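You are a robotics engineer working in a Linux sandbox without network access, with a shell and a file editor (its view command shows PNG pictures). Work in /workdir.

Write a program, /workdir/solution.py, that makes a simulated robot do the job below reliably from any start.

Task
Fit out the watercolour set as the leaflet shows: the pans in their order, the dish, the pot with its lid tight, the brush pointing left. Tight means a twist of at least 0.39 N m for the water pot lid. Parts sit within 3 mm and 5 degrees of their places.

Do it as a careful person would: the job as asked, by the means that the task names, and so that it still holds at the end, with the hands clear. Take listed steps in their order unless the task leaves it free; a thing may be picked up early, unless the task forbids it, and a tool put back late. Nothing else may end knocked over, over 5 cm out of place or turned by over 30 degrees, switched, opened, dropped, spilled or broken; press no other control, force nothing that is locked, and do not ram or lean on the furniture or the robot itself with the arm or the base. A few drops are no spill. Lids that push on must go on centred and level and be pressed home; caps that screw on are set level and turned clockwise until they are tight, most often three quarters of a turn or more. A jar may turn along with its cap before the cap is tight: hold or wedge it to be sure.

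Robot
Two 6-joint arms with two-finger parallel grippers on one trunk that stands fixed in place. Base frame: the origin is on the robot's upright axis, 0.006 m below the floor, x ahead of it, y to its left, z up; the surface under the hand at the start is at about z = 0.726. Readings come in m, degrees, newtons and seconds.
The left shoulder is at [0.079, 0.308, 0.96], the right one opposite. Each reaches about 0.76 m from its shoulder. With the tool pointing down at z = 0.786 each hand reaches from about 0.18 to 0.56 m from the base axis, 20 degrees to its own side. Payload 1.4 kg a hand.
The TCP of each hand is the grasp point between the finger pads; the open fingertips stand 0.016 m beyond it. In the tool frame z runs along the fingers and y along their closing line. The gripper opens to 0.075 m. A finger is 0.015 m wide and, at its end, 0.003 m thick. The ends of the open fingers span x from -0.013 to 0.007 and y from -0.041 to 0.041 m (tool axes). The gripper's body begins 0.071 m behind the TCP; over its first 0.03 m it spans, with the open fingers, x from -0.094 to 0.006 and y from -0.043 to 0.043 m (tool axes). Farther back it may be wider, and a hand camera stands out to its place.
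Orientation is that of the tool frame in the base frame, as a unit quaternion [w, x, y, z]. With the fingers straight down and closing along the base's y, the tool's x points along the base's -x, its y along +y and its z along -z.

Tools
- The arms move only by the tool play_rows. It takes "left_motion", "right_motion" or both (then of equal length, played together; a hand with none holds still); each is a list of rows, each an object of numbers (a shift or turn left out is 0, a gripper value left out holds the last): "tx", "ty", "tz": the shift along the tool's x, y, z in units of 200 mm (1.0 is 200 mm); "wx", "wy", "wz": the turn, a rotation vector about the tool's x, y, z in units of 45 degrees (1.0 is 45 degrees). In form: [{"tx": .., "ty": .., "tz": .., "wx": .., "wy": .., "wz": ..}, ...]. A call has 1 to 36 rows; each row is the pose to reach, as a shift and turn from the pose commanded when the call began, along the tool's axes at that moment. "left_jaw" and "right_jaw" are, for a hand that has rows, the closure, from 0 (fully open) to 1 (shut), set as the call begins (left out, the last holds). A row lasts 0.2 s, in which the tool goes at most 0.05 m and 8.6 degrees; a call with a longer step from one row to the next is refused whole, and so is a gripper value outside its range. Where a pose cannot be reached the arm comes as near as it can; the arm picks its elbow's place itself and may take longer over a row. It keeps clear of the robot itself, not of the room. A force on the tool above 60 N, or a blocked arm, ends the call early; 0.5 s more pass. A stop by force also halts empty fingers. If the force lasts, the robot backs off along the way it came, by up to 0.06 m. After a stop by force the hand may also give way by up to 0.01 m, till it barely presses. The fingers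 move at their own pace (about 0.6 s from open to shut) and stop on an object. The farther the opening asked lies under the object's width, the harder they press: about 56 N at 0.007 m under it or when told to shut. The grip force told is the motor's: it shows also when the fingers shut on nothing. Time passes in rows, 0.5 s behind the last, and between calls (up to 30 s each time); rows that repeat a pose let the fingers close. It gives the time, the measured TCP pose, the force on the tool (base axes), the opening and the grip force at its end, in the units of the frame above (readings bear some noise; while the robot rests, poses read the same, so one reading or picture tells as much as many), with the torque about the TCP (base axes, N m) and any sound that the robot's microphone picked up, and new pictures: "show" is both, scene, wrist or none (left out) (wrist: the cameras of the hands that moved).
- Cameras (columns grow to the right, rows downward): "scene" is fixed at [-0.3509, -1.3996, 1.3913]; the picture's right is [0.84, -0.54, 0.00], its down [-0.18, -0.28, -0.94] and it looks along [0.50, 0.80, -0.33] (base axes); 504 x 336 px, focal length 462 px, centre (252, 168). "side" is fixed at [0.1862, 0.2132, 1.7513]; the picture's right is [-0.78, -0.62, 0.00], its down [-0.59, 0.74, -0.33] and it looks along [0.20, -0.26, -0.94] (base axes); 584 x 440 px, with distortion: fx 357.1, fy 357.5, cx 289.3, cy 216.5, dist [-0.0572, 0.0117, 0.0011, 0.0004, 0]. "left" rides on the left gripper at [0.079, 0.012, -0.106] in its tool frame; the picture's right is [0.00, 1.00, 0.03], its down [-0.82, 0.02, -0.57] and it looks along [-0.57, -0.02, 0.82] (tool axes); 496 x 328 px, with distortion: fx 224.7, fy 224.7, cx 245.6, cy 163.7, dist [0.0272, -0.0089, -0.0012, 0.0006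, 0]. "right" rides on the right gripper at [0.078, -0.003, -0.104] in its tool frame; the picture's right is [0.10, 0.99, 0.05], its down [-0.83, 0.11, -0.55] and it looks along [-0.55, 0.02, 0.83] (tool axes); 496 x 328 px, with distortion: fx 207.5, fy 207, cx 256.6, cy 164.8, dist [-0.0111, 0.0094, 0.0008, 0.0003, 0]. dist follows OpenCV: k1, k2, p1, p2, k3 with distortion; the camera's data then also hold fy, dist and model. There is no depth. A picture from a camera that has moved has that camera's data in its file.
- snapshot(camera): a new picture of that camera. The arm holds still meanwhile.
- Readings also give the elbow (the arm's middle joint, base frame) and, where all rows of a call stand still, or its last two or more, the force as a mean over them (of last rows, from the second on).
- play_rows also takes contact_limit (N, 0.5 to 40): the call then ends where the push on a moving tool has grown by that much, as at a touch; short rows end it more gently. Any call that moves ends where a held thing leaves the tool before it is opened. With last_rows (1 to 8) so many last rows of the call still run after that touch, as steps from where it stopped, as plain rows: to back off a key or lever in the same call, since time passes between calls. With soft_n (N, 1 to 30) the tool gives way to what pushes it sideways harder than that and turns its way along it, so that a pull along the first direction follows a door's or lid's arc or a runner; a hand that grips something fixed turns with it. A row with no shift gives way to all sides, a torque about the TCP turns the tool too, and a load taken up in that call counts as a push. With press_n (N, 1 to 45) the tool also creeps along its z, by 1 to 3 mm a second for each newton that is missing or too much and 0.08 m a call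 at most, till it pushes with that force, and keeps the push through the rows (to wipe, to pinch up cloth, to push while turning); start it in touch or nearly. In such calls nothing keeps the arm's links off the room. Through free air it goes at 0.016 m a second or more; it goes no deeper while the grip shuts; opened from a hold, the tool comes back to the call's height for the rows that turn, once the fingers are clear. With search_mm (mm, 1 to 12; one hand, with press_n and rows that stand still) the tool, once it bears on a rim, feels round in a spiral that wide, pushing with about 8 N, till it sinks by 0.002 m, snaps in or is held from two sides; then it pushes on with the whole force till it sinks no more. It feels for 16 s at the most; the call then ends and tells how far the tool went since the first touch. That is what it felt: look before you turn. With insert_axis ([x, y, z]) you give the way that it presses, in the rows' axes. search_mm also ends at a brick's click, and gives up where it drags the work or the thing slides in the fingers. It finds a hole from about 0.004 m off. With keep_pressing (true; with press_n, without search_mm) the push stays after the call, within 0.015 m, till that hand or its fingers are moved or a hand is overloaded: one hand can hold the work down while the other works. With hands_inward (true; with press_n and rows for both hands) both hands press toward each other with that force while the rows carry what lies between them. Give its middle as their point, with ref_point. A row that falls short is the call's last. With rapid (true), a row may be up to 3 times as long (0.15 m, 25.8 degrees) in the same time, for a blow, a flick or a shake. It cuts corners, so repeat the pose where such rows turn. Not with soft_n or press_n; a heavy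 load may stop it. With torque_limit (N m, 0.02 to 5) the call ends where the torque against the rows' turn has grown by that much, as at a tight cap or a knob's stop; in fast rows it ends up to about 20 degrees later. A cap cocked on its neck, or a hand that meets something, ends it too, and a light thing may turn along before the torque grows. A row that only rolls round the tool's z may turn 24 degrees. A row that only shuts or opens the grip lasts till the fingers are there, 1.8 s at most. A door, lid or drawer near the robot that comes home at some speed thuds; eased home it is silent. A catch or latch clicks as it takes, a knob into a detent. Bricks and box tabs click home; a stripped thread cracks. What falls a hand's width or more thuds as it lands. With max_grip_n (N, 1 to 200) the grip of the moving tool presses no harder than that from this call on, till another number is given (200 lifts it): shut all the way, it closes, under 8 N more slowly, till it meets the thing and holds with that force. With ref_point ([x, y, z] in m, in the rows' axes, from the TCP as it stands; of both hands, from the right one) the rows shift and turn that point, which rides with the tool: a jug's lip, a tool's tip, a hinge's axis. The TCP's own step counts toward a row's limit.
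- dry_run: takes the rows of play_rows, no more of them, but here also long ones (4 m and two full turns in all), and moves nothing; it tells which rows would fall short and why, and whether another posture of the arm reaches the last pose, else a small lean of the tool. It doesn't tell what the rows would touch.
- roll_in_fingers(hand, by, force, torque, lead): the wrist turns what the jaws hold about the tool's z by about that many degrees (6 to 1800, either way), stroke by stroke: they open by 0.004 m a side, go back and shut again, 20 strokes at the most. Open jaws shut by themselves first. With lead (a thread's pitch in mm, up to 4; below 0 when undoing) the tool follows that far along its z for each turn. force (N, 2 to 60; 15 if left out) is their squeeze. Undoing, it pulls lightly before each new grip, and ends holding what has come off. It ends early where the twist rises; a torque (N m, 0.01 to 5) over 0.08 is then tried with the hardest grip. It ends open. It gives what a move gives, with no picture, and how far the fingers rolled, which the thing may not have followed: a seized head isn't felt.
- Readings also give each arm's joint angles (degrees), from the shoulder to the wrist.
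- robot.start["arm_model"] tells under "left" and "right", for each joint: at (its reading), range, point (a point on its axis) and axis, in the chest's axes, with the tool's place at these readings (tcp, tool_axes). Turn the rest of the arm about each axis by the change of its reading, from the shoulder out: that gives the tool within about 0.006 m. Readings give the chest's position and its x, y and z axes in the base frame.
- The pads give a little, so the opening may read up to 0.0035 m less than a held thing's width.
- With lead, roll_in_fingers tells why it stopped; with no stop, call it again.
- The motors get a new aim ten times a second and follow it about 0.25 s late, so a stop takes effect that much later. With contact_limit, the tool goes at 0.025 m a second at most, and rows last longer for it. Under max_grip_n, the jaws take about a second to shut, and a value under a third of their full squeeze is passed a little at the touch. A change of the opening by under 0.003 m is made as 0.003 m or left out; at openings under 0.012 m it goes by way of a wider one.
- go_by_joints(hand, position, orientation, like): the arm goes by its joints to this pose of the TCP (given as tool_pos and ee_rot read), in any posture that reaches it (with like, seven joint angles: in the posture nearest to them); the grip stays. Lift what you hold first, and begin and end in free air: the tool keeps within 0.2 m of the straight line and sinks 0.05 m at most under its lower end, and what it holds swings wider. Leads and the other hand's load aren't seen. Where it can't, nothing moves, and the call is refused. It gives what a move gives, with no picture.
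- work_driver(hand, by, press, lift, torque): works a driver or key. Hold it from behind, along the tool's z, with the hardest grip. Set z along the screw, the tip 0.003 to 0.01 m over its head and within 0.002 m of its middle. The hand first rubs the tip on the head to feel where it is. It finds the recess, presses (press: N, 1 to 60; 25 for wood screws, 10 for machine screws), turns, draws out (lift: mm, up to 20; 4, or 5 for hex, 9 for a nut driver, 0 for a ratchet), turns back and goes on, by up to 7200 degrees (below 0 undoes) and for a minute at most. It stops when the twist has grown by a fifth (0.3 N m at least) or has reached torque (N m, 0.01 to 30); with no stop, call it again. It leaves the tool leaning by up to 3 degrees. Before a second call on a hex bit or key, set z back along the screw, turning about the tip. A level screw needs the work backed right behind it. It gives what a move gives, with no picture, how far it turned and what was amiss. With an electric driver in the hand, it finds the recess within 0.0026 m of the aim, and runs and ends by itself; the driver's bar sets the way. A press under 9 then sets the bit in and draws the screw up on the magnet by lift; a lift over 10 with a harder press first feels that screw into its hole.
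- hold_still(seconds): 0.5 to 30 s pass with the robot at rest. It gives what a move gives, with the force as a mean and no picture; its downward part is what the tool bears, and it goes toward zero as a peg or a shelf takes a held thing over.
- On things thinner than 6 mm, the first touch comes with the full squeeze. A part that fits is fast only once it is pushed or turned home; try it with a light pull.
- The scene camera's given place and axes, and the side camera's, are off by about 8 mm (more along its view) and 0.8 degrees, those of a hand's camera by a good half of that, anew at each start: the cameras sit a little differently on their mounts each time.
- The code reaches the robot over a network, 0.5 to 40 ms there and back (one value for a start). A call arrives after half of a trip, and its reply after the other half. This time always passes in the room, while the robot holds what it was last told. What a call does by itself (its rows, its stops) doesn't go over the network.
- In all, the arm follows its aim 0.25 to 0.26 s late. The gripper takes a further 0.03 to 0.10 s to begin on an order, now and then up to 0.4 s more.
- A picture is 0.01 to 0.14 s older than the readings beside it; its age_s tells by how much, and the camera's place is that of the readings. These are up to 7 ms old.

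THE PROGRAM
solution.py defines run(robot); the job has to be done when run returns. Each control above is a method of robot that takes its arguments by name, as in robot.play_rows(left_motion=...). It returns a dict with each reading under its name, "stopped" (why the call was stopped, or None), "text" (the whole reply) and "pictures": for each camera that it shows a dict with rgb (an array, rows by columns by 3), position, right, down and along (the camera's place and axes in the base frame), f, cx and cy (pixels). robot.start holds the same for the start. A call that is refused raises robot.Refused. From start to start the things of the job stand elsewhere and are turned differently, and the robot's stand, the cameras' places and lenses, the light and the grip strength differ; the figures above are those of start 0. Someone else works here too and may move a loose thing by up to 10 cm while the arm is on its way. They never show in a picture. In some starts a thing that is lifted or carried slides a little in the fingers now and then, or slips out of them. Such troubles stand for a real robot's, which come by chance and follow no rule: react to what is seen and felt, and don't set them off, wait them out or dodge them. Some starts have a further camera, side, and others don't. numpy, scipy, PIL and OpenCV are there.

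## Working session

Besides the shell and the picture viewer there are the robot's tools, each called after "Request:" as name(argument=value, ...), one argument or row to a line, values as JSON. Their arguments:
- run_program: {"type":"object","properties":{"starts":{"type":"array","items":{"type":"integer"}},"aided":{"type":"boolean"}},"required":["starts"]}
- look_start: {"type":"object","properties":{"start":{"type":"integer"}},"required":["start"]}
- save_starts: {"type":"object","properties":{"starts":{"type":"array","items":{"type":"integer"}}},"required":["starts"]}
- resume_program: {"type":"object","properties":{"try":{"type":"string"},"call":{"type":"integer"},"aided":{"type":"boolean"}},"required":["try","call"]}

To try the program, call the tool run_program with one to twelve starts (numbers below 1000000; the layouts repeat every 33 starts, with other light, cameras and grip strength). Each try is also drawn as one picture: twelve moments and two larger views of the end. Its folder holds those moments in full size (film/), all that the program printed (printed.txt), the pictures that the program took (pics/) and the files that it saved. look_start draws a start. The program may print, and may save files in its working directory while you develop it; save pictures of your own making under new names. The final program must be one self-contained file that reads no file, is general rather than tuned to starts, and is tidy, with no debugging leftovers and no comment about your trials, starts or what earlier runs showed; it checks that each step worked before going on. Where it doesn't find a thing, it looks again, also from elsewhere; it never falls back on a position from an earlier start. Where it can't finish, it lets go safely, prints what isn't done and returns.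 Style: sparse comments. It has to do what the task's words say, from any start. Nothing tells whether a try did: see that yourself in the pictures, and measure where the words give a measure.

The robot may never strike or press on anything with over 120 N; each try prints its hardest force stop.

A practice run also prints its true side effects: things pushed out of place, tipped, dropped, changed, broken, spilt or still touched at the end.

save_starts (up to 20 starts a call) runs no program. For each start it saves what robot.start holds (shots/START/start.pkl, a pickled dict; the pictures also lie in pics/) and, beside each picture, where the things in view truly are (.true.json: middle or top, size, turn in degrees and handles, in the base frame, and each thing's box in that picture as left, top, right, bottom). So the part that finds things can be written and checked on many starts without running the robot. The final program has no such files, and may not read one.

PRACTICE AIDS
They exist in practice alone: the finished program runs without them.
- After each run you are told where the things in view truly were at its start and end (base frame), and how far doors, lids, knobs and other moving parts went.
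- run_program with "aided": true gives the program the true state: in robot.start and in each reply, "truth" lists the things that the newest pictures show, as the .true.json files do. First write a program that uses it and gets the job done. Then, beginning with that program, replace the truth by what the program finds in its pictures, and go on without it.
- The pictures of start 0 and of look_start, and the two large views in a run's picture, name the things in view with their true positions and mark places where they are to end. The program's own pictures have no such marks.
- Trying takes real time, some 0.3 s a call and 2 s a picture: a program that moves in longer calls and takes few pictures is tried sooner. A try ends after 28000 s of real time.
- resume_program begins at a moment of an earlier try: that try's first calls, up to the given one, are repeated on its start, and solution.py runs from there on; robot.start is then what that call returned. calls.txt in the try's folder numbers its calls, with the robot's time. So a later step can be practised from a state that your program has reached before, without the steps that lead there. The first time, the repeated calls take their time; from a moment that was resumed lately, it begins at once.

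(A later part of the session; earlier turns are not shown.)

View /workdir/dev/a.png

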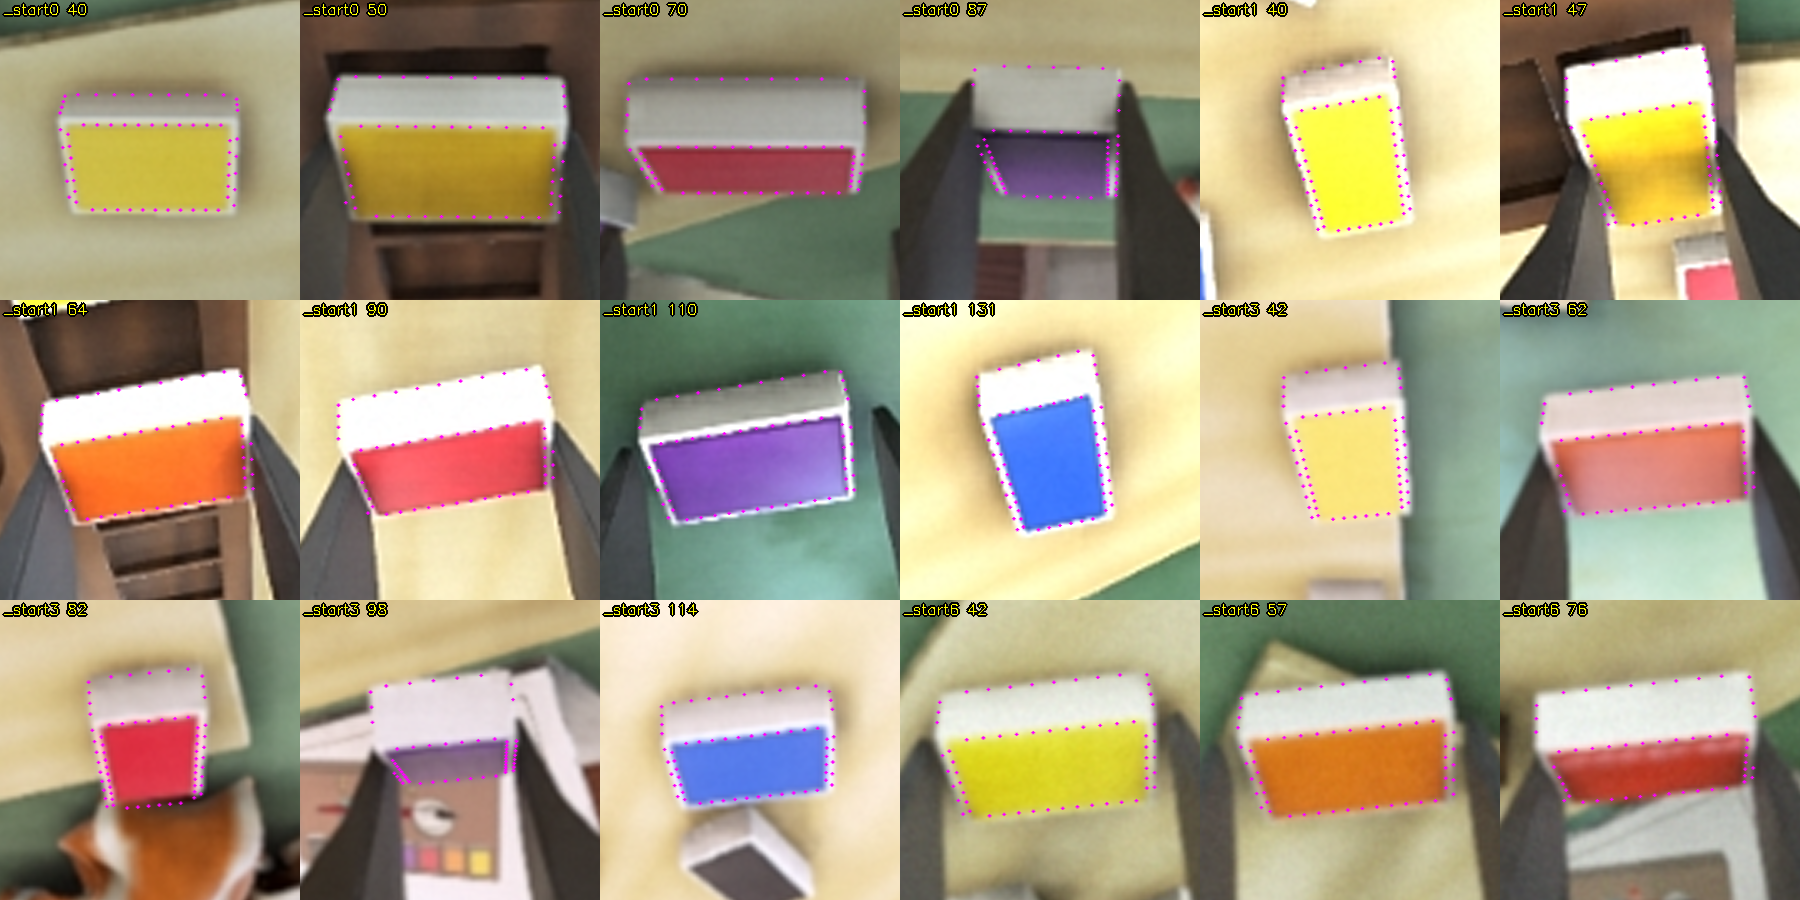

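```bash
cd /workdir/dev && wc -l src/*.py *.py && cat src/10_geom.py src/20_kin.py src/30_edges.py
```

```text
   156 src/10_geom.py
    57 src/20_kin.py
   141 src/30_edges.py
   127 src/40_shapes.py
   183 src/50_detect.py
   224 src/60_hand.py
   155 src/65_parts.py
   207 src/70_bench.py
    77 src/80_plan.py
   155 src/85_handle.py
    27 base0.py
    17 cal.py
    44 dbg.py
     7 ed.py
    37 errmodel.py
    78 exp1.py
    45 exp2.py
    23 exp3.py
    19 exp4.py
    54 fingerfit.py
    26 hf2.py
    17 holderfit.py
    95 m.py
    29 shapecal.py
    12 show.py
    20 t.py
     6 t2.py
    18 t3.py
    18 t_kin.py
    26 tplan.py
    27 x1.py
  2127 total
import functools
import itertools
import re

import cv2
import numpy as np
from scipy.optimize import least_squares, linear_sum_assignment

MM = 1e-3
DEG = np.pi / 180
EX, EY, EZ = np.eye(3)


# ---------------------------------------------------------------- geometry

def unit(v):
    v = np.asarray(v, float)
    return v / np.maximum(np.linalg.norm(v, axis=-1, keepdims=True), 1e-12)


def norm(v):
    return np.linalg.norm(v, axis=-1)


def wrap(a, period=2 * np.pi):
    return (a + period / 2) % period - period / 2


def rot(v):
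    return cv2.Rodrigues(np.asarray(v, float))[0]


def rotvec(R):
    return cv2.Rodrigues(np.ascontiguousarray(R[:3, :3]))[0].ravel()


def pose(R=None, p=(0, 0, 0)):
    T = np.eye(4)
    if R is not None:
        T[:3, :3] = R[:3, :3]
    T[:3, 3] = p
    return T


def spread(mm, degrees):
    return np.r_[np.ones(3) * mm * MM, np.ones(3) * degrees * DEG]


def squared(R):
    u, _, vt = np.linalg.svd(np.asarray(R, float)[:3, :3])
    return u @ vt


def shift(*p):
    return pose(None, np.ravel(p))


def turn(v):
    return pose(rot(v))


def inv(T):
    return pose(T[:3, :3].T, -T[:3, :3].T @ T[:3, 3])


def apply(T, P):
    return np.asarray(P, float) @ T[:3, :3].T + T[:3, 3]


def nudge(T, d):
    """Shift by d[:3] and turn by d[3:] about the frame's own origin, in the parent's axes."""
    return pose(rot(d[3:6]) @ T[:3, :3], T[:3, 3] + d[:3])


def gap_between(A, B):
    """The nudge that takes A to B."""
    return np.r_[B[:3, 3] - A[:3, 3], rotvec(B[:3, :3] @ A[:3, :3].T)]


def heading(T):
    return np.arctan2(T[1, 0], T[0, 0])


def swing(a, b):
    """The shortest turn that takes direction a to direction b."""
    c = np.cross(a, b)
    return rot(unit(c) * np.arctan2(norm(c), np.dot(a, b)))


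def levelled(T):
    return pose(swing(T[:3, 2], EZ) @ T[:3, :3], T[:3, 3])


def slope(T):
    return np.arccos(np.clip(T[2, 2], -1, 1))


def from_quaternion(q):
    q = unit(q)
    return rot(unit(q[1:]) * 2 * np.arctan2(norm(q[1:]), q[0]))


class View:
    """One picture with its lens and its pose T in the base frame."""

    def __init__(self, pic):
        self.rgb = np.ascontiguousarray(pic["rgb"][..., :3], np.uint8)
        self.h, self.w = self.rgb.shape[:2]
        self.f = np.array([pic["f"], pic.get("fy", pic["f"])], float)
        self.c = np.array([pic["cx"], pic["cy"]], float) - 0.5
        self.dist = np.array(pic.get("dist", np.zeros(5)), float)
        self.T = pose(squared(np.column_stack([pic["right"], pic["down"], pic["along"]])), pic["position"])
        self.free = np.ones((self.h, self.w), np.uint8)
        self.white = np.percentile(self.rgb[::3, ::3].mean(2), 98)
        self.soft = cv2.GaussianBlur(self.rgb.astype(np.float32), (0, 0), 0.6)

    def lens(self, C):
        z = np.maximum(C[..., 2], 1e-3)
        x, y = np.clip(C[..., 0] / z, -2.2, 2.2), np.clip(C[..., 1] / z, -2.2, 2.2)
        k1, k2, p1, p2, k3 = self.dist
        r = np.minimum(x * x + y * y, 2.6)
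        g = 1 + r * (k1 + r * (k2 + r * k3))
        return np.stack([x * g + 2 * p1 * x * y + p2 * (r + 2 * x * x),
                         y * g + 2 * p2 * x * y + p1 * (r + 2 * y * y)], -1) * self.f + self.c

    def project(self, P):
        return self.lens(apply(inv(self.T), P))

    def rays(self, uv):
        uv = np.asarray(uv, float)
        C = np.concatenate([(uv - self.c) / self.f, np.ones(uv.shape[:-1] + (1,))], -1)
        for _ in range(12):
            C[..., :2] += 0.8 * (uv - self.lens(C)) / self.f
        return C @ self.T[:3, :3].T

    def on_plane(self, uv, z):
        d = self.rays(uv)
        return self.T[:3, 3] + d * ((z - self.T[2, 3]) / np.minimum(d[..., 2:], -1e-3))

    def sees(self, uv, margin=2):
        u, v = np.rint(uv[..., 0]).astype(int), np.rint(uv[..., 1]).astype(int)
        inside = (u >= margin) & (u < self.w - margin) & (v >= margin) & (v < self.h - margin)
        return inside & (self.free[np.clip(v, 0, self.h - 1), np.clip(u, 0, self.w - 1)] > 0)

    def sample(self, uv, image=None):
        grid = np.asarray(uv, np.float32)
        image = self.soft if image is None else image
        out = cv2.remap(image, grid if grid.ndim == 3 else grid[None], None, cv2.INTER_LINEAR,
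                        borderMode=cv2.BORDER_REPLICATE)
        return out if grid.ndim == 3 else out[0]

    def plan(self, T, xs, ys):
        """The picture laid onto the xy plane of frame T (rows along y), and where it is valid."""
        X, Y = np.meshgrid(xs, ys)
        uv = self.project(apply(T, np.stack([X, Y, 0 * X], -1)))
        return self.sample(uv), self.sees(uv)
# ---------------------------------------------------------------- kinematics

DOWN = np.diag([-1.0, 1.0, -1.0])


class Chain:
    """Base yaw, three parallel pitch joints, wrist yaw and wrist roll."""

    def __init__(self, model, chest):
        self.used = [i for i, a in enumerate(model["axis"]) if norm(a) > 0.5]
        pick = lambda key: np.array(model[key], float)[self.used]
        self.at, self.limits = pick("at") * DEG, pick("range") * DEG
        self.points, self.axes = apply(chest, pick("point")), unit(pick("axis") @ chest[:3, :3].T)
        self.tool = chest @ pose(squared(model["tool_axes"]).T, model["tcp"])
        square = self.at.copy()
        square[4] = self.limits[4].mean()
        self.tool, self.points, self.axes = self.walk(square)
        self.at = square
        a, p = self.axes, self.points
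        self.wrist = p[4] + a[4] * np.dot(p[5] - p[4], a[4])
        self.wrist_in_tool = apply(inv(self.tool), self.wrist)
        self.outward = np.cross(a[1], EZ)
        self.base = p[0]

    def walk(self, q):
        T, points, axes = np.eye(4), [], []
        for p, a, d in zip(self.points, self.axes, q - self.at):
            points.append(apply(T, p))
            axes.append(T[:3, :3] @ a)
            R = rot(a * d)
            T = T @ pose(R, p - R @ p)
        return T @ self.tool, np.array(points), np.array(axes)

    def solve(self, T):
        """Joint angles for the pose, and the room (radians) to the nearest limit; below 0 it is out of reach."""
        a, p = self.axes, self.points
        wrist = apply(T, self.wrist_in_tool) - p[0]
        yaw = wrap(np.arctan2(wrist[1], wrist[0]) - np.arctan2(self.outward[1], self.outward[0]))
        back = rot(-yaw * EZ)
        frame = np.column_stack([self.outward, a[1], EZ])
        flat = lambda v: complex(v @ frame[:, 0], -v @ EZ)
        R = back @ T[:3, :3] @ self.tool[:3, :3].T
        v = R @ a[5]
        d5 = np.arcsin(np.clip(v @ a[1], -1, 1)) * np.sign(np.cross(a[4], a[5]) @ a[1])
        pitch = np.angle(flat(v) / flat(a[5]))
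        rest = rot(-a[4] * d5) @ rot(-a[1] * pitch) @ R @ a[4]
        d6 = np.arctan2(np.cross(a[4], rest) @ a[5], a[4] @ rest)
        goal = flat(back @ wrist + p[0] - p[1]) - flat(self.wrist - p[3]) * np.exp(1j * pitch)
        upper, fore = flat(p[2] - p[1]), flat(p[3] - p[2])
        stretch = (abs(goal) ** 2 - abs(upper) ** 2 - abs(fore) ** 2) / (2 * abs(upper) * abs(fore))
        bend = np.arccos(np.clip(stretch, -1, 1))
        d3 = bend - np.angle(fore / upper)
        d2 = np.angle(goal / (upper + fore * np.exp(1j * d3)))
        q = self.at + np.array([yaw * np.sign(a[0][2]), d2, d3, pitch - d2 - d3, d5, d6])
        q[[0, 3, 5]] = wrap(q[[0, 3, 5]])
        room = min(np.min(q - self.limits[:, 0]), np.min(self.limits[:, 1] - q))
        return q, min(room, 1.5 * (0.99 - stretch))
# ---------------------------------------------------------------- edge fitting
# An edge model has one row per sample: point, tangent, direction to the inner side,
# the change of colour on going inward (zero: any), and a label.

DARKER, LIGHTER, ANY = -np.ones(3) / 3, np.ones(3) / 3, np.zeros(3)
BLEED = 0.5  # Blur moves an edge toward its darker side, by about this many pixels at full contrast.


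def edges(points, tangent, inward, change, label=0):
    out = np.zeros((len(points), 13))
    out[:, :3], out[:, 3:6], out[:, 6:9], out[:, 9:12], out[:, 12] = points, tangent, inward, change, label
    return out


def line(a, b, inward, change, step, label=0, trim=0.0):
    a, b = np.asarray(a, float), np.asarray(b, float)
    along, length = unit(b - a), norm(b - a) - 2 * trim
    n = max(1, int(round(length / step)))
    return edges(a + np.outer(trim + (np.arange(n) + 0.5) / n * length, along), along, inward, change, label)


def ring(centre, radius, change, n=36, label=0):
    a = np.arange(n) * 2 * np.pi / n
    out = np.column_stack([np.cos(a), np.sin(a), 0 * a])
    return edges(np.asarray(centre) + radius * out, np.cross(EZ, out), -out, change, label)


def rectangle(centre, hx, hy, change, step, label=0, trim=0.0):
    corners = np.asarray(centre) + np.array([[hx, hy, 0], [-hx, hy, 0], [-hx, -hy, 0], [hx, -hy, 0]])
    return np.vstack([line(corners[i], corners[(i + 1) % 4], inward, change, step, label, trim)
                      for i, inward in enumerate((-EY, EX, EY, -EX))])


def facing(model, eye):
    """How squarely an upright outer wall at each sample faces the eye (below 0: away from it)."""
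    return -np.sum(model[:, 6:9] * unit(eye - model[:, :3]), 1)


def scaled(model, k):
    model = np.vstack(model) if isinstance(model, list) else model.copy()
    model[:, :3] *= k
    return model


def drawn(view, model, T):
    """Where the samples fall in the picture, their normals there, and which can be seen."""
    C = inv(view.T) @ T
    P = apply(C, model[:, :3])
    uv = view.lens(P)
    along = unit(view.lens(P + 1e-4 * model[:, 3:6] @ C[:3, :3].T) - uv)
    inward = view.lens(P + 1e-4 * model[:, 6:9] @ C[:3, :3].T) - uv
    normal = along[:, ::-1] * [1, -1]
    normal *= np.where(np.sum(normal * inward, 1) < 0, -1, 1)[:, None]
    return uv, normal, view.sees(uv, 3) & (P[:, 2] > 0.03)


def find_edges(view, model, T, reach):
    """For each sample the likeliest edge along its normal, with that edge's strength and its step in brightness."""
    uv, normal, seen = drawn(view, model, T)
    steps = np.arange(-np.ceil(2 * reach) - 2, np.ceil(2 * reach) + 3) / 2
    grid = uv[:, None] + steps[:, None] * normal[:, None]
    side = normal[:, None, ::-1] * [1, -1]
    colour = sum(view.sample(grid + k * side) for k in (-1, 0, 1)) / 3
    change, steps = colour[:, 2:] - colour[:, :-2], steps[1:-1]
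    response = np.where(model[:, 9:12].any(1)[:, None], np.einsum("nkc,nc->nk", change, model[:, 9:12]),
                        norm(change) / 1.7)
    response /= colour.mean((1, 2))[:, None] + 30
    left, mid, right = response[:, :-2], response[:, 1:-1], response[:, 2:]
    peaks = np.where((mid >= left) & (mid > right), np.maximum(mid, 0), 0)
    k = np.argmax(peaks * np.exp(-0.5 * (steps[1:-1] / (0.7 * reach)) ** 2), 1)
    i = np.arange(len(k))
    bend = np.minimum(left[i, k] - 2 * mid[i, k] + right[i, k], -1e-6)
    offset = steps[1:-1][k] + np.clip(0.25 * (left[i, k] - right[i, k]) / bend, -0.5, 0.5)
    target = uv + offset[:, None] * normal
    outer, inner = [view.sample(target + d * normal).mean(1) + 5 for d in (-1.5, 1.5)]
    return target, normal, peaks[i, k] * seen, (inner - outer) / (inner + outer), seen


def sweep(view, model, T, moves):
    """How well the model matches the picture when shifted by each of the moves."""
    uv, normal, seen = drawn(view, model, T)
    near = (np.abs(uv - view.c) < [view.w * 0.62, view.h * 0.62]).all(1)
    near &= np.cumsum(near) % max(1, near.sum() // 130) == 0
    if near.sum() < 5:
        return np.zeros(len(moves))
    model, normal = model[near], normal[near]
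    if not hasattr(view, "slopes"):
        soft = cv2.GaussianBlur(view.soft, (0, 0), 0.8)
        level = cv2.blur(soft.mean(2), (7, 7))[..., None] + 30
        view.slopes = [cv2.Sobel(soft, cv2.CV_32F, *d) / 8 / level for d in ((1, 0), (0, 1))]
    uv = view.project(apply(T, model[:, :3])[None] + moves[:, None])
    change = sum(view.sample(uv, view.slopes[k]) * normal[:, k, None].astype(np.float32) for k in (0, 1))
    response = np.where(model[:, 9:12].any(1), np.einsum("mnc,nc->mn", change, model[:, 9:12]), norm(change) / 2.5)
    return (np.tanh(response / 0.06) * view.sees(uv)).mean(1)


class Fit:
    def __init__(self, T, support, count, data=None):
        self.T, self.support, self.count, self.data = T, support, count, data


def fit_pose(view, shape, T, sigma, search=0.0, turns=(0,), lifts=(0,), prior=None, reaches=(3, 2, 1.5)):
    """Fit shape(eye), an edge model, to the picture; sigma tells how far its pose may lie from the prior."""
    prior = T if prior is None else prior
    model_at = lambda T: shape(apply(inv(T), view.T[:3, 3]))
    if search:
        model = model_at(T)
        seen = drawn(view, model, T)[2]
        middle = apply(T, model[seen, :3].mean(0)) if seen.any() else T[:3, 3]
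        sight = middle - view.T[:3, 3]
        step = max(1.5 * norm(sight) / view.f[0], search / 16)
        span = np.arange(-np.ceil(search / step), np.ceil(search / step) + 1) * step
        moves = np.array([(x, y, 0) for x in span for y in span if np.hypot(x, y) <= search + step / 2])
        moves = np.vstack([moves + unit(sight) * lift for lift in lifts])
        best = -np.inf
        for start in [shift(middle) @ turn(EZ * a) @ shift(-middle) @ T for a in turns]:
            score = sweep(view, model_at(start), start, moves) - 0.02 * (norm(moves) / search) ** 2
            if score.max() > best:
                best, T = score.max(), shift(moves[score.argmax()]) @ start
    weight_prior, bleed = 1 / np.r_[sigma, 0.1] ** 2, BLEED
    for reach in reaches:
        model = model_at(T)
        target, normal, strength, contrast, seen = find_edges(view, model, T, reach)
        good = strength > 0.012
        if good.sum() < 8:
            return Fit(T, 0.0, 0)
        P, normal, target, contrast = model[good, :3], normal[good], target[good], contrast[good]
        trust = np.minimum(strength[good] / 0.07, 1.0)
        for _ in range(4):
            W = apply(T, P)
            now = view.project(W)
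            error = np.sum((target - now) * normal, 1) + bleed * contrast
            J = np.column_stack([np.sum((view.project(W + 1e-5 * e) - now) * normal, 1) for e in np.eye(3)]) / 1e-5
            J = np.hstack([J, np.cross(W - T[:3, 3], J), -contrast[:, None]])
            w = trust / (1 + (error / (0.35 * reach)) ** 2) / 0.6 ** 2
            d = np.linalg.solve(J.T @ (J * w[:, None]) + np.diag(weight_prior),
                                J.T @ (w * error) - weight_prior * np.r_[gap_between(prior, T), bleed - BLEED])
            T, bleed = nudge(T, d), bleed + d[6]
        error = error - J @ d
    agree = (np.abs(error) < 0.9) & (trust > 0.3)
    return Fit(T, agree.sum() / max(seen.sum(), 1), int(agree.sum()), (model[good], normal, target, error, trust))
```

```bash
cd /workdir/dev && cat src/40_shapes.py src/50_detect.py
```

```text
# ---------------------------------------------------------------- shapes (mm, at scale 1)

FINGER_OUTER = np.array([[6.3, 2.3, 16], [6.4, 3.4, 10], [6.7, 5.07, 0], [6.85, 6.23, -8], [7, 7.75, -14],
                         [7.2, 12.24, -25], [7.5, 17.33, -38], [7.7, 21, -48], [7.7, 22, -64]])
FINGER_INNER = np.array([[6.3, 0, 16], [-5.4, 0, 16], [-9.4, 0, 12], [-19.6, 0, 0], [-28.2, 0, -14],
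                         [-37.4, 0, -28], [-60, 0, -45], [-95, 0, -52]])

HOLDER_X, HOLDER_Y, HOLDER_Z = 135.0, 84.75, 21.0
POCKET_PITCH, POCKET_X, POCKET_Y, POCKET_ROW = 31.87, 14.0, 21.72, 50.15
DISH_SEAT, DISH_SEAT_R = (-53.1, -17.4), 26.7
POT_SEAT, POT_SEAT_R = (53.1, -17.4), 21.8
CRADLE_XS, CRADLE_Y, CRADLE_Z = (-27.1, 65.7), -68.55, 13.5


def finger_outlines(gap):
    for side in (-1, 1):
        yield side, *[(part + [0, gap / 2 / MM, 0]) * [1, side, 1] for part in (FINGER_OUTER, FINGER_INNER)]


def finger_shape(gap):
    parts = []
    for side, outer, inner in finger_outlines(gap):
        parts += [line(outer[i], outer[i + 1], -side * EY, DARKER, norm(outer[i] - outer[i + 1]) / 5) for i in range(6)]
        parts += [line(inner[i], inner[i + 1], side * EY, DARKER, norm(inner[i] - inner[i + 1]) / 4) for i in range(5)]
        parts.append(edges([(outer[0] + inner[0]) / 2] * 4, EY, -EZ, DARKER))
    return scaled(parts, MM)


def blank(view, points, margin=2):
    """Mark the part of the picture that these points cover as hidden."""
    hull = cv2.convexHull(np.rint(view.project(points)).astype(np.int32))
    cv2.fillConvexPoly(view.free, hull, 0)
    cv2.polylines(view.free, [hull], True, 0, 2 * margin)


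def blank_gripper(view, tool, gap):
    for _, outer, inner in finger_outlines(gap):
        blank(view, apply(tool, np.vstack([outer[:5], inner]) * MM))
        blank(view, apply(tool, np.vstack([outer[4:], inner[4:]]) * MM))
    wide = gap / 2 / MM + 26
    blank(view, apply(tool, np.array(list(itertools.product((-90, 8), (-wide, wide), (-63, -95)))) * MM))


def pocket_middle(i):
    return np.array([(i - 3.5) * POCKET_PITCH, POCKET_ROW, 0])


def holder_shape(eye, k):
    """The holder's frame lies in its top face, with the pockets toward +y and the dish toward -x."""
    top = rectangle((0, 0, 0), HOLDER_X, HOLDER_Y, ANY, 5, 20, 3)
    wall = facing(top, eye / k)
    foot = top[wall > 0.03]
    foot[:, 2], foot[:, 9:12], foot[:, 12] = -HOLDER_Z, DARKER, 21
    top[wall > 0, 9:12] = LIGHTER
    parts = [top[(wall < -0.02) | (wall > 0.25)], foot]
    parts += [rectangle(pocket_middle(i), POCKET_X, POCKET_Y, DARKER, 5, i, 3) for i in range(8)]
    parts += [ring((*DISH_SEAT, 0), DISH_SEAT_R, DARKER, 36, 8), ring((*POT_SEAT, 0), POT_SEAT_R, DARKER, 36, 9)]
    return scaled(parts, k)


WHITER = np.array([0.25, 0.2, 0.55])
PAN_X, PAN_Y, PAN_Z, PAN_RIM = 13.25, 21.0, 13.8, 1.5
DISH_R, DISH_Z = 26.0, 17.3
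LID_R, LID_Z = 21.45, 12.5
POT_R, POT_Z = 21.15, 48.0
POT_PROFILE = np.array([[-3, 18.0], [-8, 19.3], [-14, 20.6], [-20, 21.15], [-30, 21.15], [-38, 20.4], [-46, 18.5]])
BRUSH_R = 5.55
BRUSH_PROFILE = np.array([[-96.3, 0.2], [-88, 3.0], [-80, 4.8], [-72, 5.5], [-65.5, 5.2], [-35, BRUSH_R],
                          [45, BRUSH_R], [70, 4.3], [96.3, 2.4]])
BOARD_X, BOARD_Y, BOARD_Z = 125.0, 337.5, 8.8


def paint_shape(eye, k, ink):
    return scaled(rectangle((0, 0, 0), PAN_X - PAN_RIM, PAN_Y - PAN_RIM, ink, 1.6, 0, 1.5), k)


def pan_shape(eye, k, ink):
    top = rectangle((0, 0, 0), PAN_X, PAN_Y, WHITER, 2.2, 1, 2)
    near = facing(top, eye / k) > 0
    top[near, 2], top[near, 12] = -PAN_Z, 2
    return np.vstack([paint_shape(eye, k, ink), scaled(top, k)])


def dish_shape(eye, k):
    return scaled([ring((0, 0, -0.5), 22.2, -WHITER, 60), ring((0, 0, -0.5), 25.6, WHITER, 60)], k)


def lid_shape(eye, k, change=DARKER):
    rim = ring((0, 0, -0.3), LID_R, change, 72)
    near = facing(rim, eye / k) > 0
    rim[near, 2], rim[near, 12] = -LID_Z, 1
    return scaled(rim, k)


def pot_shape(eye, k):
    eye, teal = eye / k, (-1.0, 0.3, 0.6)
    rim = ring((0, 0, -1.5), 18.0, teal, 40, 1)
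    parts = [ring((0, 0, -1), 14.3, DARKER, 48), rim[facing(rim, eye) < -0.1]]
    for z in np.arange(-9, -46, -2.0):
        below, r, above = np.interp([1.5 - z, -z, -1.5 - z], -POT_PROFILE[:, 0], POT_PROFILE[:, 1])
        flare = (above - below) / 3
        c = (r + flare * (eye[2] - z)) / max(norm(eye[:2]), 1e-6)
        for side in (-1, 1) if abs(c) < 0.9 else ():
            out = rot(EZ * (np.arctan2(eye[1], eye[0]) + side * np.arccos(c)))[:, 0]
            point, normal = r * out + z * EZ, unit(out - flare * EZ)
            parts.append(edges([point], unit(np.cross(normal, eye - point)), -normal, teal, 2))
    return scaled(parts, k)


def brush_shape(eye, k):
    """The brush's x runs from the hair to the end of the handle."""
    toward, red = unit(eye * [0, 1, 1]), (0.5, -0.9, -0.1)
    across = np.cross(EX, toward)
    parts = []
    for xs, change, label in ((np.arange(-32, 94, 3.0), red, 0), (np.arange(-92, -67, 3.0), DARKER, 1)):
        radius = np.interp(xs, *BRUSH_PROFILE.T)
        parts += [edges(np.outer(xs, EX) + np.outer(radius * side, across), EX, -side * across, change, label)
                  for side in (-1, 1)]
    for a in np.linspace(-0.8, 0.8, 7):
        out = np.cos(a) * toward + np.sin(a) * across
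        for x, radius, inward, change in ((-35, BRUSH_R, EX, red), (-65.5, 5.2, -EX, DARKER), (96.3, 1, -EX, red)):
            parts.append(edges([x * EX + radius * out], np.cross(EX, out), inward, change, 2))
    return scaled(parts, k)


def board_shape(eye, k):
    return scaled(rectangle((0, 0, 0), BOARD_X, BOARD_Y, (0.8, 0.1, 0.1), 8, 0, 5), k)
# ---------------------------------------------------------------- finding things

TABLE_X, TABLE_Y = np.arange(0.05, 0.9, 6 * MM), np.arange(-0.7, 0.7, 6 * MM)


def redness(image):
    return np.log((image[..., 0] + 8) / (image[..., 1] + 8))


def refine_holder(view, T, k):
    """Pull the outline onto the picture from far off, then try the inner edges both ways round."""
    def outline(eye):
        model = holder_shape(eye, k)
        model = model[(model[:, 12] == 21) | (model[:, 12] == 20) & ~model[:, 9:12].any(1)]
        model[:, 9:12] = (0.55, -1.0, 0.0)
        return model

    loose = np.r_[[30 * MM] * 3, [5 * DEG] * 3]
    T = fit_pose(view, outline, T, loose / 4, reaches=(14, 10, 7, 5)).T
    fits = [fit_pose(view, lambda eye: holder_shape(eye, k), T @ turn(EZ * a), loose, search=8 * MM,
                     reaches=(4, 3, 3, 2, 1.5)) for a in (0, np.pi)]
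    return max(fits, key=lambda fit: fit.support)


def whole_holder(fit):
    """Both round seats have to agree, or the fit could be a pocket off."""
    if fit.support < 0.68 or fit.count < 150:
        return False
    model, _, _, error, trust = fit.data
    return all(np.sum((model[:, 12] == seat) & (np.abs(error) < 0.9) & (trust > 0.3)) >= 12 for seat in (8, 9))


def find_slabs(evidence, z, half):
    """Poses of a rectangle that covers the evidence, one for each direction, the best first."""
    cell = TABLE_X[1] - TABLE_X[0]
    n = int(norm(half) / cell) + 6
    X, Y = np.meshgrid(*[np.arange(-n, n + 1) * cell] * 2)
    found = []
    for a in np.arange(-90, 90, 4) * DEG:
        out = np.maximum(np.abs(X * np.cos(a) + Y * np.sin(a)) - half[0], np.abs(Y * np.cos(a) - X * np.sin(a)) - half[1])
        kernel = (out < 0) - 1.0 * ((out > 8 * MM) & (out < 32 * MM))
        score = cv2.filter2D(evidence.astype(np.float32), -1, kernel.astype(np.float32), borderType=cv2.BORDER_CONSTANT)
        i, j = np.unravel_index(score.argmax(), score.shape)
        found.append((score[i, j] / np.abs(kernel).sum(), pose(rot(EZ * a), (TABLE_X[j], TABLE_Y[i], z))))
    return [T for score, T in sorted(found, key=lambda f: -f[0]) if score > 0.22]


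def find_holder(view, z, k):
    image, valid = view.plan(shift(0, 0, z), TABLE_X, TABLE_Y)
    if valid.sum() < 500:
        return None
    red, light = redness(image), image.mean(2)
    pale = np.median(red[valid & (light >= np.percentile(light[valid], 92))])
    brown = np.clip((red - np.clip(pale, -0.05, 0.12) - 0.11) / 0.08, -1, 1) * valid
    fits = (refine_holder(view, T, k) for T in find_slabs(brown, z, np.array([HOLDER_X, HOLDER_Y]) * k)[:3])
    return next(filter(whole_holder, fits), None)


def find_board(views, z, k):
    votes, count = 0, 0
    for view in views:
        image, valid = view.plan(shift(0, 0, z), TABLE_X, TABLE_Y)
        red, light = redness(image), image.mean(2)
        pale = (red > -0.1) & (red < 0.3) & (light > 0.72 * np.percentile(light * valid, 98))
        votes, count = votes + valid * (1.0 * pale - (red < -0.13)), count + valid
    return next(iter(find_slabs(votes / (count + 1), z, np.array([BOARD_X, BOARD_Y]) * k)), None)


def board_rays(view, board, k):
    """A few lines of sight (camera axes) that graze the board's edges, each with its edge sample."""
    fit = fit_pose(view, lambda eye: board_shape(eye, k), board, np.r_[[6 * MM] * 3, [0.6 * DEG] * 3],
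                   reaches=(12, 8, 5, 3, 2))
    if fit.count < 15:
        return []
    model, _, target, error, trust = fit.data
    out = []
    for inward in (EX, -EX, EY, -EY):
        good = np.flatnonzero((model[:, 6:9] @ inward > 0.5) & (np.abs(error) < 0.6) & (trust > 0.6))
        for i in good[[1, -2]] if len(good) > 9 else ():
            out.append((view.rays(target[i]) @ view.T[:3, :3], model[i, :3] / k, model[i, 3:6]))
    return out


def spots(view, model, plane, xs, ys, yaws, least, count):
    """The best places of a flat edge model in the picture laid onto a plane."""
    image, valid = view.plan(plane, xs, ys)
    change, cell = model[0, 9:12], xs[1] - xs[0]
    grey = cv2.GaussianBlur(image @ change.astype(np.float32), (0, 0), 0.7)
    level = cv2.blur(image.mean(2), (7, 7)) + 30
    gx, gy = [cv2.Sobel(grey, cv2.CV_32F, *d) / 8 / level * valid for d in ((1, 0), (0, 1))]
    size = np.sqrt(gx * gx + gy * gy + 0.012 ** 2)
    pad = int(norm(model[:, :2]).max() / cell) + 2
    maps = [np.pad(cv2.dilate(np.maximum((gx * float(np.cos(a)) + gy * float(np.sin(a))) / size, 0) ** 4, None), pad)
            for a in np.arange(24) * 15 * DEG]
    scores = np.zeros((len(yaws),) + grey.shape, np.float32)
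    for score, yaw in zip(scores, yaws):
        R = rot(EZ * yaw)
        for row in model[::max(1, len(model) // 32)]:
            x, y = np.rint(R[:2] @ row[:3] / cell).astype(int) + pad
            normal = R @ row[6:9] * np.sign(row[9:12] @ change)
            score += maps[round(np.arctan2(normal[1], normal[0]) / (15 * DEG)) % 24][y:y + len(ys), x:x + len(xs)]
    best = scores.max(0) / len(model[::max(1, len(model) // 32)])
    peaks = np.argwhere((best >= cv2.dilate(best, np.ones((15, 15)))) & (best > least))
    return [plane @ pose(rot(EZ * yaws[scores[:, i, j].argmax()]), (xs[j], ys[i], 0))
            for i, j in sorted(peaks, key=lambda p: -best[tuple(p)])[:count]]


def colours_at(view, T, points):
    uv = view.project(apply(T, points[:, :3]))
    return view.sample(uv)[view.sees(uv) | (view.sees(uv).sum() < 9)]


def looks_like_pan(view, T, k):
    paint = colours_at(view, T, rectangle((0, 0, 0), 6, 13, ANY, 3) * k)
    rim = colours_at(view, T, rectangle((0, 0, 0), PAN_X - 0.5, PAN_Y - 0.5, ANY, 3) * k).min(1)
    return paint.std(0).mean() < 0.05 * view.white and np.percentile(rim, 65) > 0.5 * view.white


def looks_like_dish(view, T, k):
    glaze = colours_at(view, T, np.vstack([ring((0, 0, 0), r, ANY, 16) for r in (6, 15, 24)]) * k)
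    return np.percentile(glaze.min(1), 15) > 0.4 * view.white and np.median(glaze.min(1) / glaze.max(1)) > 0.74


def looks_like_pot(view, T, k):
    red, green, blue = np.median(colours_at(view, T, np.vstack([ring((0, 0, z), 10, ANY, 16) for z in (0, -20)]) * k), 0)
    return min(green, blue) > 1.25 * red + 4 and 0.65 < (blue + 3) / (green + 3) < 1.5


def looks_like_lid(view, T, k):
    top = colours_at(view, T, np.vstack([ring((0, 0, 0), r, ANY, 16) for r in (6, 15)]) * k)
    return top.std(0).mean() < 0.05 * view.white and np.ptp(top.mean(0)) < 0.3 * top.mean() + 6


def looks_like_brush(view, T, k):
    handle, hair = [redness(colours_at(view, T, line(a * EX, b * EX, EY, ANY, 4) * k)) for a, b in ((-28, 80), (-85, -40))]
    return np.percentile(handle, 20) > max(0.25, np.median(hair))


PAINTS = {"yellow": (1.0, 0.92, 0.38), "orange": (0.98, 0.62, 0.3), "red": (0.88, 0.22, 0.24),
          "purple": (0.6, 0.28, 0.74), "blue": (0.22, 0.4, 0.82), "green": (0.3, 0.7, 0.35),
          "brown": (0.58, 0.34, 0.23), "black": (0.25, 0.25, 0.25)}


def paint_costs(tints):
    """How unlike each paint (rows) each of the tints (columns) is. A tint is a colour divided by white."""
    def features(c):
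        chroma = c - c.mean(1, keepdims=True)
        return np.hstack([chroma / (norm(chroma)[:, None] + 0.1), c])
    return norm(features(np.array(list(PAINTS.values())))[:, None] - features(np.array(tints))) ** 2


def tint_of(view, T, k):
    paint = np.median(colours_at(view, T, rectangle((0, 0, 0), 6, 13, ANY, 3) * k), 0)
    return paint / view.hand.white


def sightings(view, part, ground, k):
    """Fits of all that looks like this part, standing on ground of about that height."""
    middle = view.on_plane((view.c[0], 0.4 * view.h), ground + part.top * k)
    span = np.arange(-180, 181) * np.clip(norm(middle - view.T[:3, 3]) / 200, 0.8 * MM, 1.6 * MM)
    flat = part.outline(EZ, k)
    yaws = np.arange(0, part.period, 3.5 / max(part.half)) if part.period else [0.0]
    found = []
    for T in spots(view, flat[flat[:, 12] == 0], shift(middle), span, span, yaws, 0.45, part.tries):
        fits = [fit_pose(view, lambda eye: part.outline(eye, k), start, np.r_[[8 * MM] * 3, 7 * DEG, 7 * DEG, 10 * DEG],
                         search=max(part.half) * k / 4) for start in part.mistakes(T, k)]
        found += [fit for fit in fits if fit.count > 0.62 * len(flat) and fit.support > 0.72 and part.check(view, fit.T, k)]
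    return found


def read_panel(view, sheet):
    """The tints of the eight pans in the leaflet's view from above, left to right, if the picture shows it."""
    xs, ys = np.arange(-0.3, 0.42, 2.5 * MM), np.arange(-0.03, 0.3, 2.5 * MM)
    for k in (0.36 * MM, 0.33 * MM, 0.39 * MM):
        frame = scaled(rectangle((0, 0, 0), HOLDER_X, HOLDER_Y, DARKER, 9, 0, 6), k)
        for T in spots(view, frame, sheet, xs, ys, np.array([-4, 0, 4]) * DEG, 0.55, 4):
            fit = fit_pose(view, lambda eye: frame, T, np.r_[[20 * MM] * 3, [8 * DEG] * 3], reaches=(5, 3, 2, 1.5))
            pans = np.array([pocket_middle(i) for i in range(8)])
            uv = view.project(apply(fit.T, np.vstack([pans, [(*DISH_SEAT, 0), (*POT_SEAT, 0), (0, 0, 0)]]) * k))
            light = view.sample(uv).mean(1)
            if fit.count > 0.8 * len(frame) and view.sees(uv).all() and light[8] > 1.6 * max(light[9:]):
                return np.mean([colours_at(view, fit.T, (pans + y * EY) * k) for y in (-8, 0, 8)], 0) / light[8]
    return None
```

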